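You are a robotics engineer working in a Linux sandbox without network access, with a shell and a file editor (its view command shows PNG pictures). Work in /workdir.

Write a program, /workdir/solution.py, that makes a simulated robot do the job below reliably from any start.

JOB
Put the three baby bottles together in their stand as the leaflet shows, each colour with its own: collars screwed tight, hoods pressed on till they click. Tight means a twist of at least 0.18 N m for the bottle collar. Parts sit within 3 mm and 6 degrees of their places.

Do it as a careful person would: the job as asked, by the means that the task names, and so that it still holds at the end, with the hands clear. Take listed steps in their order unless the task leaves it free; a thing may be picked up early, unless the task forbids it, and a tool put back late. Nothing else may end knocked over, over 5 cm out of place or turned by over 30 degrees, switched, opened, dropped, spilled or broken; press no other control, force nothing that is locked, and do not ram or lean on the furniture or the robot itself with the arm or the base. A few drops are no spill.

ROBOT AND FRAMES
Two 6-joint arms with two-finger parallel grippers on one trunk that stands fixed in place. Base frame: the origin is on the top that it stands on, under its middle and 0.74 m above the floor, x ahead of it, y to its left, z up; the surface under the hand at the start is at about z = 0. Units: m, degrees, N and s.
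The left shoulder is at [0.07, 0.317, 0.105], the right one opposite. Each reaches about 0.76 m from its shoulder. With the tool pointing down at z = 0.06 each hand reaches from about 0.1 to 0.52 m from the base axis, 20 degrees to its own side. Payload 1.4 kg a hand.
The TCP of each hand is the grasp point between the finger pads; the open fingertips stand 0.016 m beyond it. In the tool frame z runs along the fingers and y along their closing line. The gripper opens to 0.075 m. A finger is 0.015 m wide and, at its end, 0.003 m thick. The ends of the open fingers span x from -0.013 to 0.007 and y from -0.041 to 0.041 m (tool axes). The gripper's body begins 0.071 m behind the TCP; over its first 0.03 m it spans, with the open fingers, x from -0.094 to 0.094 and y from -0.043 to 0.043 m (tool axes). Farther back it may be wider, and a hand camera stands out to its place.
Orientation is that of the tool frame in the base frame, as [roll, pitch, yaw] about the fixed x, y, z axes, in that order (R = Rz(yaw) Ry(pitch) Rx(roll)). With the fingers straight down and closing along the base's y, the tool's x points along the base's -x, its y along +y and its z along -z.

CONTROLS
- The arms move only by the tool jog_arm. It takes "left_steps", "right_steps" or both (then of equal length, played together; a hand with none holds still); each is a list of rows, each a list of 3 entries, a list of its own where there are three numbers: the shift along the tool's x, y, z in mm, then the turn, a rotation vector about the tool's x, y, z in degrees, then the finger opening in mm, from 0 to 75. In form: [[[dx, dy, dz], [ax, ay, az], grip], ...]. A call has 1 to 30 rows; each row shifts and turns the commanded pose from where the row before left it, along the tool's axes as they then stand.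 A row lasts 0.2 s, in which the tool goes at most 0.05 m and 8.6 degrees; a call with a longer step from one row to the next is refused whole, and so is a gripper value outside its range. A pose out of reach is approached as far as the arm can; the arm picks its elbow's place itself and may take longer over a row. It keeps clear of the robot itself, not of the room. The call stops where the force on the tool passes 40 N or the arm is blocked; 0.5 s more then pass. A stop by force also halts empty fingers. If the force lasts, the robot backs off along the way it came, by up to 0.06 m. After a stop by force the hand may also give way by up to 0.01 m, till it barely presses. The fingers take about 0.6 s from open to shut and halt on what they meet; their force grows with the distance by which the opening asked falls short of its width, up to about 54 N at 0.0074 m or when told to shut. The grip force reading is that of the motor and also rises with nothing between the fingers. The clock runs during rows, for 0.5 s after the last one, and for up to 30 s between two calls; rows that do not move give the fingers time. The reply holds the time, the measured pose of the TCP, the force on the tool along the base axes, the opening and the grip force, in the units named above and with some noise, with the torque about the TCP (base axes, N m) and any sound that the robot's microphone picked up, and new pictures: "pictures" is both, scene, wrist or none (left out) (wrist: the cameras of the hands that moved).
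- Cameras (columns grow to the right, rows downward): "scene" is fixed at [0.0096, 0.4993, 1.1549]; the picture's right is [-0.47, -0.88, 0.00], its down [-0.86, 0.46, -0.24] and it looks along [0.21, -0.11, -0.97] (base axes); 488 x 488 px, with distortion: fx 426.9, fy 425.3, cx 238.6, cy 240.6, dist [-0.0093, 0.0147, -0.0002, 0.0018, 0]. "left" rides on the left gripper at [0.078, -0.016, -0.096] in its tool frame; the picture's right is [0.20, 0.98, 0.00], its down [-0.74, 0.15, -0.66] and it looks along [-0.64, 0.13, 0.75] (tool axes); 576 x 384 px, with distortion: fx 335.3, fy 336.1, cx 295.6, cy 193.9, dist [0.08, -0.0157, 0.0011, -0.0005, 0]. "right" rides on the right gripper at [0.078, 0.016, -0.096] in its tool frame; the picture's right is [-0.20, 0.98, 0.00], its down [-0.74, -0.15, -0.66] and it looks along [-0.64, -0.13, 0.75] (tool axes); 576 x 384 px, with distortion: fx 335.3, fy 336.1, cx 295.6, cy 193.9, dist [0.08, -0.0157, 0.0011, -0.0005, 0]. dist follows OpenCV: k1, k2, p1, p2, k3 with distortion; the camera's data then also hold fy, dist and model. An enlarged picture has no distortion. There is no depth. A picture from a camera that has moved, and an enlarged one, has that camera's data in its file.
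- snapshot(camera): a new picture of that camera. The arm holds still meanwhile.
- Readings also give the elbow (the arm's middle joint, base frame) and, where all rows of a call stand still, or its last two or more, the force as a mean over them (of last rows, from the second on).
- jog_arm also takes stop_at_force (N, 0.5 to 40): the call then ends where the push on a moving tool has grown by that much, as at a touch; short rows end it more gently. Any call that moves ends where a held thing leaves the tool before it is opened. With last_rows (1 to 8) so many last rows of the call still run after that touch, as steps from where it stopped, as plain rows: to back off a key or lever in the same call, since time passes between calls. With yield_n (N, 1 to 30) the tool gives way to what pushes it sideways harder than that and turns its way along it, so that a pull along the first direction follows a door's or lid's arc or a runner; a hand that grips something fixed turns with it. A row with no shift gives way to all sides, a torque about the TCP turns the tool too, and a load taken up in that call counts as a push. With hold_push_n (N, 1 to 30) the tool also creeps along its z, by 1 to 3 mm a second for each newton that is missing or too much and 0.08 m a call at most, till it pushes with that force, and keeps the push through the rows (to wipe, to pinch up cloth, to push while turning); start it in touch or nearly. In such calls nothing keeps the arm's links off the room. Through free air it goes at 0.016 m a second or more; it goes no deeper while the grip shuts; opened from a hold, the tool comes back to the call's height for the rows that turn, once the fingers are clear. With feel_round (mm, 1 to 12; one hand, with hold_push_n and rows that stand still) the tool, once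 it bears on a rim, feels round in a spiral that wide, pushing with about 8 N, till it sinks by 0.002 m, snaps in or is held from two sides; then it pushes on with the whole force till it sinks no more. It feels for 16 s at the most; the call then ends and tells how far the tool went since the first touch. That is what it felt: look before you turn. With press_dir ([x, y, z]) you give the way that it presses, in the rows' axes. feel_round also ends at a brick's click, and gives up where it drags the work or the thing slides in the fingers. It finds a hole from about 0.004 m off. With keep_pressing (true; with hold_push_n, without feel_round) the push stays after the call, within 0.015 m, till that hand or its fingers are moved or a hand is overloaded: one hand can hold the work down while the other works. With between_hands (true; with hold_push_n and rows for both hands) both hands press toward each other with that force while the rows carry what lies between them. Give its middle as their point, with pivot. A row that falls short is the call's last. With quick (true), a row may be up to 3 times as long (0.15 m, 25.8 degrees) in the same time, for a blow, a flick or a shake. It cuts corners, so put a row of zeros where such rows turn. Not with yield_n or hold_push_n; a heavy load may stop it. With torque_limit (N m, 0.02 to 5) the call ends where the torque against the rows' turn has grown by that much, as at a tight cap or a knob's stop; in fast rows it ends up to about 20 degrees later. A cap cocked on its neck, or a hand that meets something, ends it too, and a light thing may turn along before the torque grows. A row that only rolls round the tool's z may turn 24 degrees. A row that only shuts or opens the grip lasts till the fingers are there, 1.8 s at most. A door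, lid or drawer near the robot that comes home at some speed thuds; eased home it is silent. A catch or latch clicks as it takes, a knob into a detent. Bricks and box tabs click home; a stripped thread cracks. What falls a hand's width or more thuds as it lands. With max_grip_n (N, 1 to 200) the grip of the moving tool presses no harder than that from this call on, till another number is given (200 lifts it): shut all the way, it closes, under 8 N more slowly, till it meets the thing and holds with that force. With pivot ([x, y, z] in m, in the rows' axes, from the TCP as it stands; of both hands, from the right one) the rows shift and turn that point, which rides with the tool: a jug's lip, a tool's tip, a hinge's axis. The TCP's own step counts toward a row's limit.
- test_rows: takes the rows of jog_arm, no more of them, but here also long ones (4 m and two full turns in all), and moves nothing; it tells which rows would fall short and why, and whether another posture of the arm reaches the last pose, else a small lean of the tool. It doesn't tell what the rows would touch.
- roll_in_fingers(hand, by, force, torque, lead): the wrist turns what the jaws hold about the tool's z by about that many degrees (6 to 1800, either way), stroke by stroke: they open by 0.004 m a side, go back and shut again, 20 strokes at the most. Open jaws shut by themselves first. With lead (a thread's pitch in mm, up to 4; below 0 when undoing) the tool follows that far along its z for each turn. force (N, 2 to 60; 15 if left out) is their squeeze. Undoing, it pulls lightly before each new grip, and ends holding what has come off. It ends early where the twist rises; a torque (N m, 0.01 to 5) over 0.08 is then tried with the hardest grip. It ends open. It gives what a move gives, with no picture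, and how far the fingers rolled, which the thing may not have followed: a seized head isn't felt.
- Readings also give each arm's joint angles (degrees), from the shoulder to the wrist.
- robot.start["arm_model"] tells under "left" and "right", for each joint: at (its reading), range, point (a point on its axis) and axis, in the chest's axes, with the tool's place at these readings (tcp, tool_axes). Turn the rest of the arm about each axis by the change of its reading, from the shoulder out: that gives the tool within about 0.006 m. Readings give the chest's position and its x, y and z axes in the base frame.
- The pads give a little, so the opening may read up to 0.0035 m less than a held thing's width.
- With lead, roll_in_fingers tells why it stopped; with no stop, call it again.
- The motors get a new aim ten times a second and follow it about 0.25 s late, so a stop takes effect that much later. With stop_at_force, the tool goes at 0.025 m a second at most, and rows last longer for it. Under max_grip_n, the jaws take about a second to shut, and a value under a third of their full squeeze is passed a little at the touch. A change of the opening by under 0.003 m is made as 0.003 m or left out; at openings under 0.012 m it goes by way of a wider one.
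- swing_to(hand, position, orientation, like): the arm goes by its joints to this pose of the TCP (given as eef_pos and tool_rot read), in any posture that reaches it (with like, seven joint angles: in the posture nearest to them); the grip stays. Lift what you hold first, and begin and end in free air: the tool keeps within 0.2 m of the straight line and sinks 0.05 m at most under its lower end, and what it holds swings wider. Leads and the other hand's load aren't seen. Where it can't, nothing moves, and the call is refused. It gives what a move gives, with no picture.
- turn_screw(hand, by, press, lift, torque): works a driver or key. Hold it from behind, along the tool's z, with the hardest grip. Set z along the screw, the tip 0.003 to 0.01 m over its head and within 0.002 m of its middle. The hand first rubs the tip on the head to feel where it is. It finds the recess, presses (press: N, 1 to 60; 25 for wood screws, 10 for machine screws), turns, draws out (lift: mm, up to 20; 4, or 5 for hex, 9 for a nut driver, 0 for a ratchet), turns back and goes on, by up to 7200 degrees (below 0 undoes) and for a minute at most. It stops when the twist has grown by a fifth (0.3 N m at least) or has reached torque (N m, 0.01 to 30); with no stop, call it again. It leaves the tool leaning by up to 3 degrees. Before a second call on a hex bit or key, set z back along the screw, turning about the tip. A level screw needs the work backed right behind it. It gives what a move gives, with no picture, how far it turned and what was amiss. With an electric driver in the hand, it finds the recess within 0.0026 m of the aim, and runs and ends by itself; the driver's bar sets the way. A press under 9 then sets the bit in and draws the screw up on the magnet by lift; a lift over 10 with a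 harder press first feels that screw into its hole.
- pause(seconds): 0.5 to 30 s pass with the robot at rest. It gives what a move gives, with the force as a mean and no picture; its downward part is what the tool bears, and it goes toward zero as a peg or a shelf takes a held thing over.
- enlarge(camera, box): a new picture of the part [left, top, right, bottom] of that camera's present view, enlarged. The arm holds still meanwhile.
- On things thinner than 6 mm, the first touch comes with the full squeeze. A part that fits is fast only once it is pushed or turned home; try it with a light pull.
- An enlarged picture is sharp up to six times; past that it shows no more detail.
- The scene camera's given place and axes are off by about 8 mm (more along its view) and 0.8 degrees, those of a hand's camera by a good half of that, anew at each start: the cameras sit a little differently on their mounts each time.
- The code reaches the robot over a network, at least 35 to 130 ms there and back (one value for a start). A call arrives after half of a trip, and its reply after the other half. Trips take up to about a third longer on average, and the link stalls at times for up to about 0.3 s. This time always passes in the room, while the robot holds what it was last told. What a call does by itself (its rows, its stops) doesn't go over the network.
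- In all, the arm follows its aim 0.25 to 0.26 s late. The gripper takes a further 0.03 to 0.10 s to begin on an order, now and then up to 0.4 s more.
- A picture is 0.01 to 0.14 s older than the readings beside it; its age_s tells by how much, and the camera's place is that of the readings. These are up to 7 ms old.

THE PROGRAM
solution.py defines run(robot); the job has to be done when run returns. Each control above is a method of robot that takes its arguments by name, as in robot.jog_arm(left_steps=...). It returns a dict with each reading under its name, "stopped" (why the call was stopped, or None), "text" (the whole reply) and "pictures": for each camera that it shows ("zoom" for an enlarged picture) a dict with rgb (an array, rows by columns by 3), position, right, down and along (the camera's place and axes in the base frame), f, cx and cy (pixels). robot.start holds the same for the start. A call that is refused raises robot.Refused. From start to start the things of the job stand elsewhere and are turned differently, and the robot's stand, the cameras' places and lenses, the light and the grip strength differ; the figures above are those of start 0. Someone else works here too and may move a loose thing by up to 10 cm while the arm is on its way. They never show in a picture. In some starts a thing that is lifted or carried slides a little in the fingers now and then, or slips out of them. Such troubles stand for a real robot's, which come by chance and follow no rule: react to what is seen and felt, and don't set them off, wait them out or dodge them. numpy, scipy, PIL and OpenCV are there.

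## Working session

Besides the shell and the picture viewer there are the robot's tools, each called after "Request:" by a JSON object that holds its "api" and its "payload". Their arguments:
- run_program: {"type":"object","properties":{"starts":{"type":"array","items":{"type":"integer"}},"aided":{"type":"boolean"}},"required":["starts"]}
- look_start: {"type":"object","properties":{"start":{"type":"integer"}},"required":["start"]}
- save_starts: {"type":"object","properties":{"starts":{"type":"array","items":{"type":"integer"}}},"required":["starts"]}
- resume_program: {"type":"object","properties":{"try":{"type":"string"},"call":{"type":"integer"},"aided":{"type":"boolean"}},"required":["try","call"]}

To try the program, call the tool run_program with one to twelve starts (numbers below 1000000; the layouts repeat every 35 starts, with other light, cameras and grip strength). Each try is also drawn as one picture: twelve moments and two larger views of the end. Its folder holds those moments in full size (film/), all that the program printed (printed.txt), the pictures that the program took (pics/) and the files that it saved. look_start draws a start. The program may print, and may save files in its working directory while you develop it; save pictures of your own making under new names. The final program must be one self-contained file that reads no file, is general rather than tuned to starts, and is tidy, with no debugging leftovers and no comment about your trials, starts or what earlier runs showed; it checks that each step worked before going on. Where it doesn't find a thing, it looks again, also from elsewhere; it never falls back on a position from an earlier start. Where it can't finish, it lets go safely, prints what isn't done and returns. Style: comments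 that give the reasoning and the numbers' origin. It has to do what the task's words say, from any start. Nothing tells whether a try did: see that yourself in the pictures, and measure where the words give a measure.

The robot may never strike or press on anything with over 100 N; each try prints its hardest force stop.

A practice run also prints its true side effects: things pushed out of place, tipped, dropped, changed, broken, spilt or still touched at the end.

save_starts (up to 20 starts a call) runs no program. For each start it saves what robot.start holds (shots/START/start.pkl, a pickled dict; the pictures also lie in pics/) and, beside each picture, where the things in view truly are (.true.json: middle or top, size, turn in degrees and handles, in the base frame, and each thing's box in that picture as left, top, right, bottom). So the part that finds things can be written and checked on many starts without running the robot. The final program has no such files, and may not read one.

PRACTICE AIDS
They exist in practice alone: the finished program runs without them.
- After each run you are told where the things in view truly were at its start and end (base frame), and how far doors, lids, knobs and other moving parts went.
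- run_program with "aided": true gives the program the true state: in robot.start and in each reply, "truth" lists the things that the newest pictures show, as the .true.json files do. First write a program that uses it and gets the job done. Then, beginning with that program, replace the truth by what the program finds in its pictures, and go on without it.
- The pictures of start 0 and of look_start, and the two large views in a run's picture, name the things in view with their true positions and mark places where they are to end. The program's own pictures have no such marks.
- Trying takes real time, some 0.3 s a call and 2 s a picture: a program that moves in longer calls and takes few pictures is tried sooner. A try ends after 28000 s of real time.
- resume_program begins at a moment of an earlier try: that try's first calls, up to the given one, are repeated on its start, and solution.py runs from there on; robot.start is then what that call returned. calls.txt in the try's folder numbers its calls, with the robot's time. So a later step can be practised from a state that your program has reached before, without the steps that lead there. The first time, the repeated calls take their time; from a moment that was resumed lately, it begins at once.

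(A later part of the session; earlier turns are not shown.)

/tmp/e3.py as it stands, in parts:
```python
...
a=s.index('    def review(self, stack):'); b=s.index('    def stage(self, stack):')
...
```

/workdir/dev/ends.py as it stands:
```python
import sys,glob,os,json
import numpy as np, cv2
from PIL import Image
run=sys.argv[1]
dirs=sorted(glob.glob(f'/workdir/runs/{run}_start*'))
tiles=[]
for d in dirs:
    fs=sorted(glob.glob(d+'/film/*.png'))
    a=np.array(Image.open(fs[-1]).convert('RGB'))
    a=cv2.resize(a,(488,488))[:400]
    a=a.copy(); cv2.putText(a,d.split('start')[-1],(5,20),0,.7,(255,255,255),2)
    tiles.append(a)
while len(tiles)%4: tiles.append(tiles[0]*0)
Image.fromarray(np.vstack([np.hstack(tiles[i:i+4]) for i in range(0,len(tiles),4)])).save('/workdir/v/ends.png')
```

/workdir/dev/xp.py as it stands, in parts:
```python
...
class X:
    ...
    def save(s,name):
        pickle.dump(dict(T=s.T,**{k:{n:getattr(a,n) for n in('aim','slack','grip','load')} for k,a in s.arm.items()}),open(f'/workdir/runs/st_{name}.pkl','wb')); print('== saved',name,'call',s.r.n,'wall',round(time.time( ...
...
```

```bash
cd /workdir && cmp solution.py old/solution_ctx20a.py && echo same && python3 dev/audit.py 070 "{2082:(0.349,0.173,-180),2083:(0.333,0.06,25),2084:(0.385,0.194,-165),2085:(0.367,0.23,109),2086:(0.329,0.212,166),2087:(0.321,0.164,-140),2100:(0.338,0.267,121),2101:(0.31,-0.22,-153),2102:(0.374,0.225,-73),2103:(0.36,0.314,-13),2139:(0.312,0.228,19),2148:(0.262,0.272,158)}" a && python3 - <<'E'
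from PIL import Image
im=Image.open('/workdir/v/a.png'); print(im.size)
for i in range(3):
    im.crop((0,i*4*283,im.size[0],(i+1)*4*283)).save(f'/workdir/v/a{i}.png')
E
python3 dev/ends.py 070; cat dev/audit.py
```

```text
same
(1920, 3396)
# for each start of a final run: hand pictures that show the stand best, in several stretches of the run
import sys,glob,os,json,re
import numpy as np, cv2
from PIL import Image
run=sys.argv[1]; stands=eval(sys.argv[2]); out=sys.argv[3] if len(sys.argv)>3 else 'a'
rows=[]
for n,(x,y,yaw) in stands.items():
    d=f'/workdir/runs/{run}_start{n}'
    fs=sorted([f for f in glob.glob(d+'/pics/*.json') if 'scene' not in f],key=lambda f:int(os.path.basename(f).split('_')[0]))
    nums=np.array([int(os.path.basename(f).split('_')[0]) for f in fs]); N=nums.max()
    u=np.array([np.cos(np.radians(yaw)),np.sin(np.radians(yaw)),0])
    P=np.array([[x,y,z]+k*.088*u for k in(-1,0,1) for z in (.07,.15)])
    tiles=[]
    for lo,hi in ((.3,.42),(.42,.56),(.62,.8),(.93,1.01)):
        best=None
        for f,k in zip(fs,nums):
            if not lo*N<=k<hi*N: continue
            c=json.load(open(f)); R=np.array([c['right'],c['down'],c['along']]); L=(P-c['position'])@R.T
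            if L[:,2].min()<.03: continue
            px=L[:,:2]/L[:,2:]*c['f']+[c['cx'],c['cy']]
            m=np.minimum(np.minimum(px[:,0],576-px[:,0]),np.minimum(px[:,1],300-px[:,1]))
            s=np.clip(m,-60,30).sum()-200*L[:,2].mean()+.3*(k-lo*N)
            if best is None or s>best[0]: best=s,f,k
        a=np.array(Image.open(best[1][:-4]+'png').convert('RGB'))[:340].copy() if best else np.zeros((340,576,3),np.uint8)
        a=cv2.resize(a,(480,283),interpolation=cv2.INTER_AREA)
        if best: cv2.putText(a,f'{n} #{best[2]}',(5,18),0,.6,(255,255,255),2)
        tiles.append(a)
    rows.append(np.hstack(tiles))
Image.fromarray(np.vstack(rows)).save(f'/workdir/v/{out}.png')
```

View /workdir/v/a0.png

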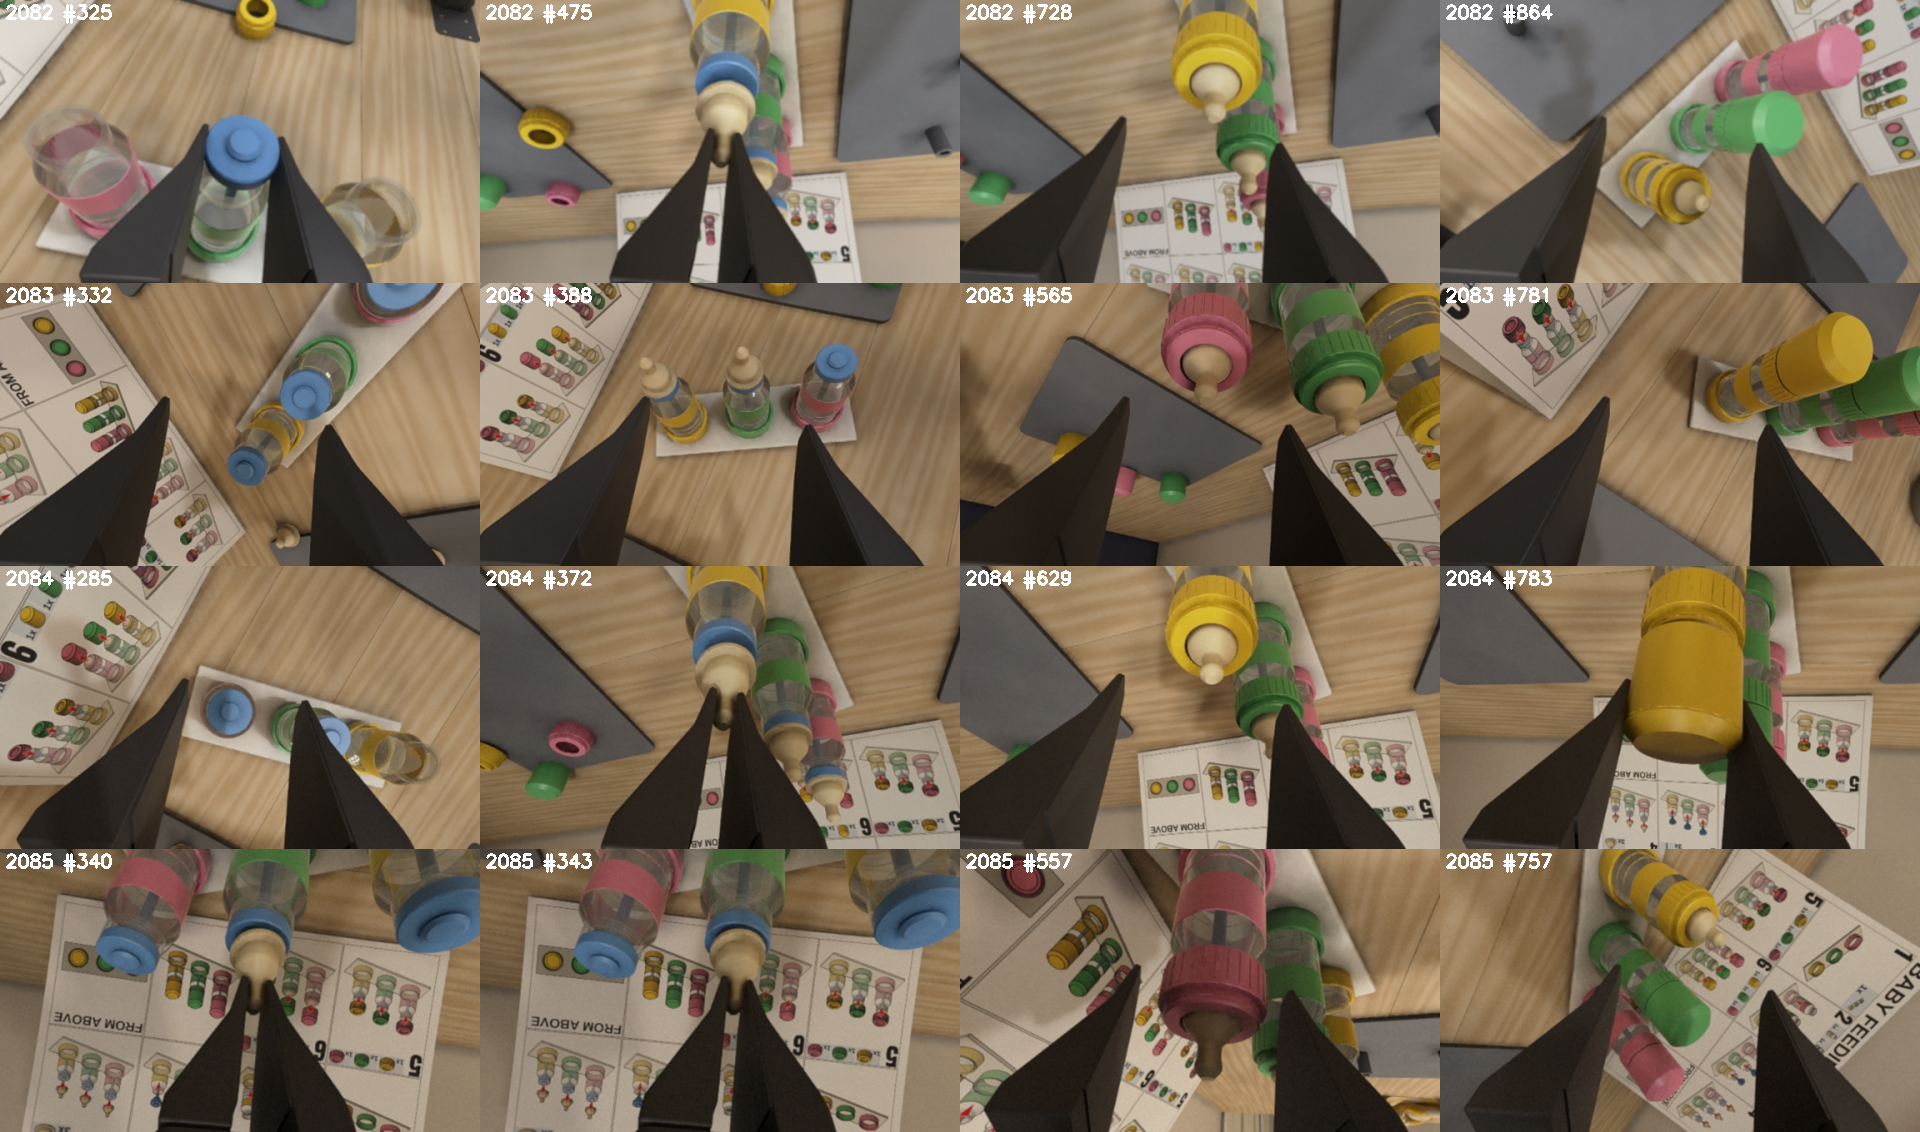

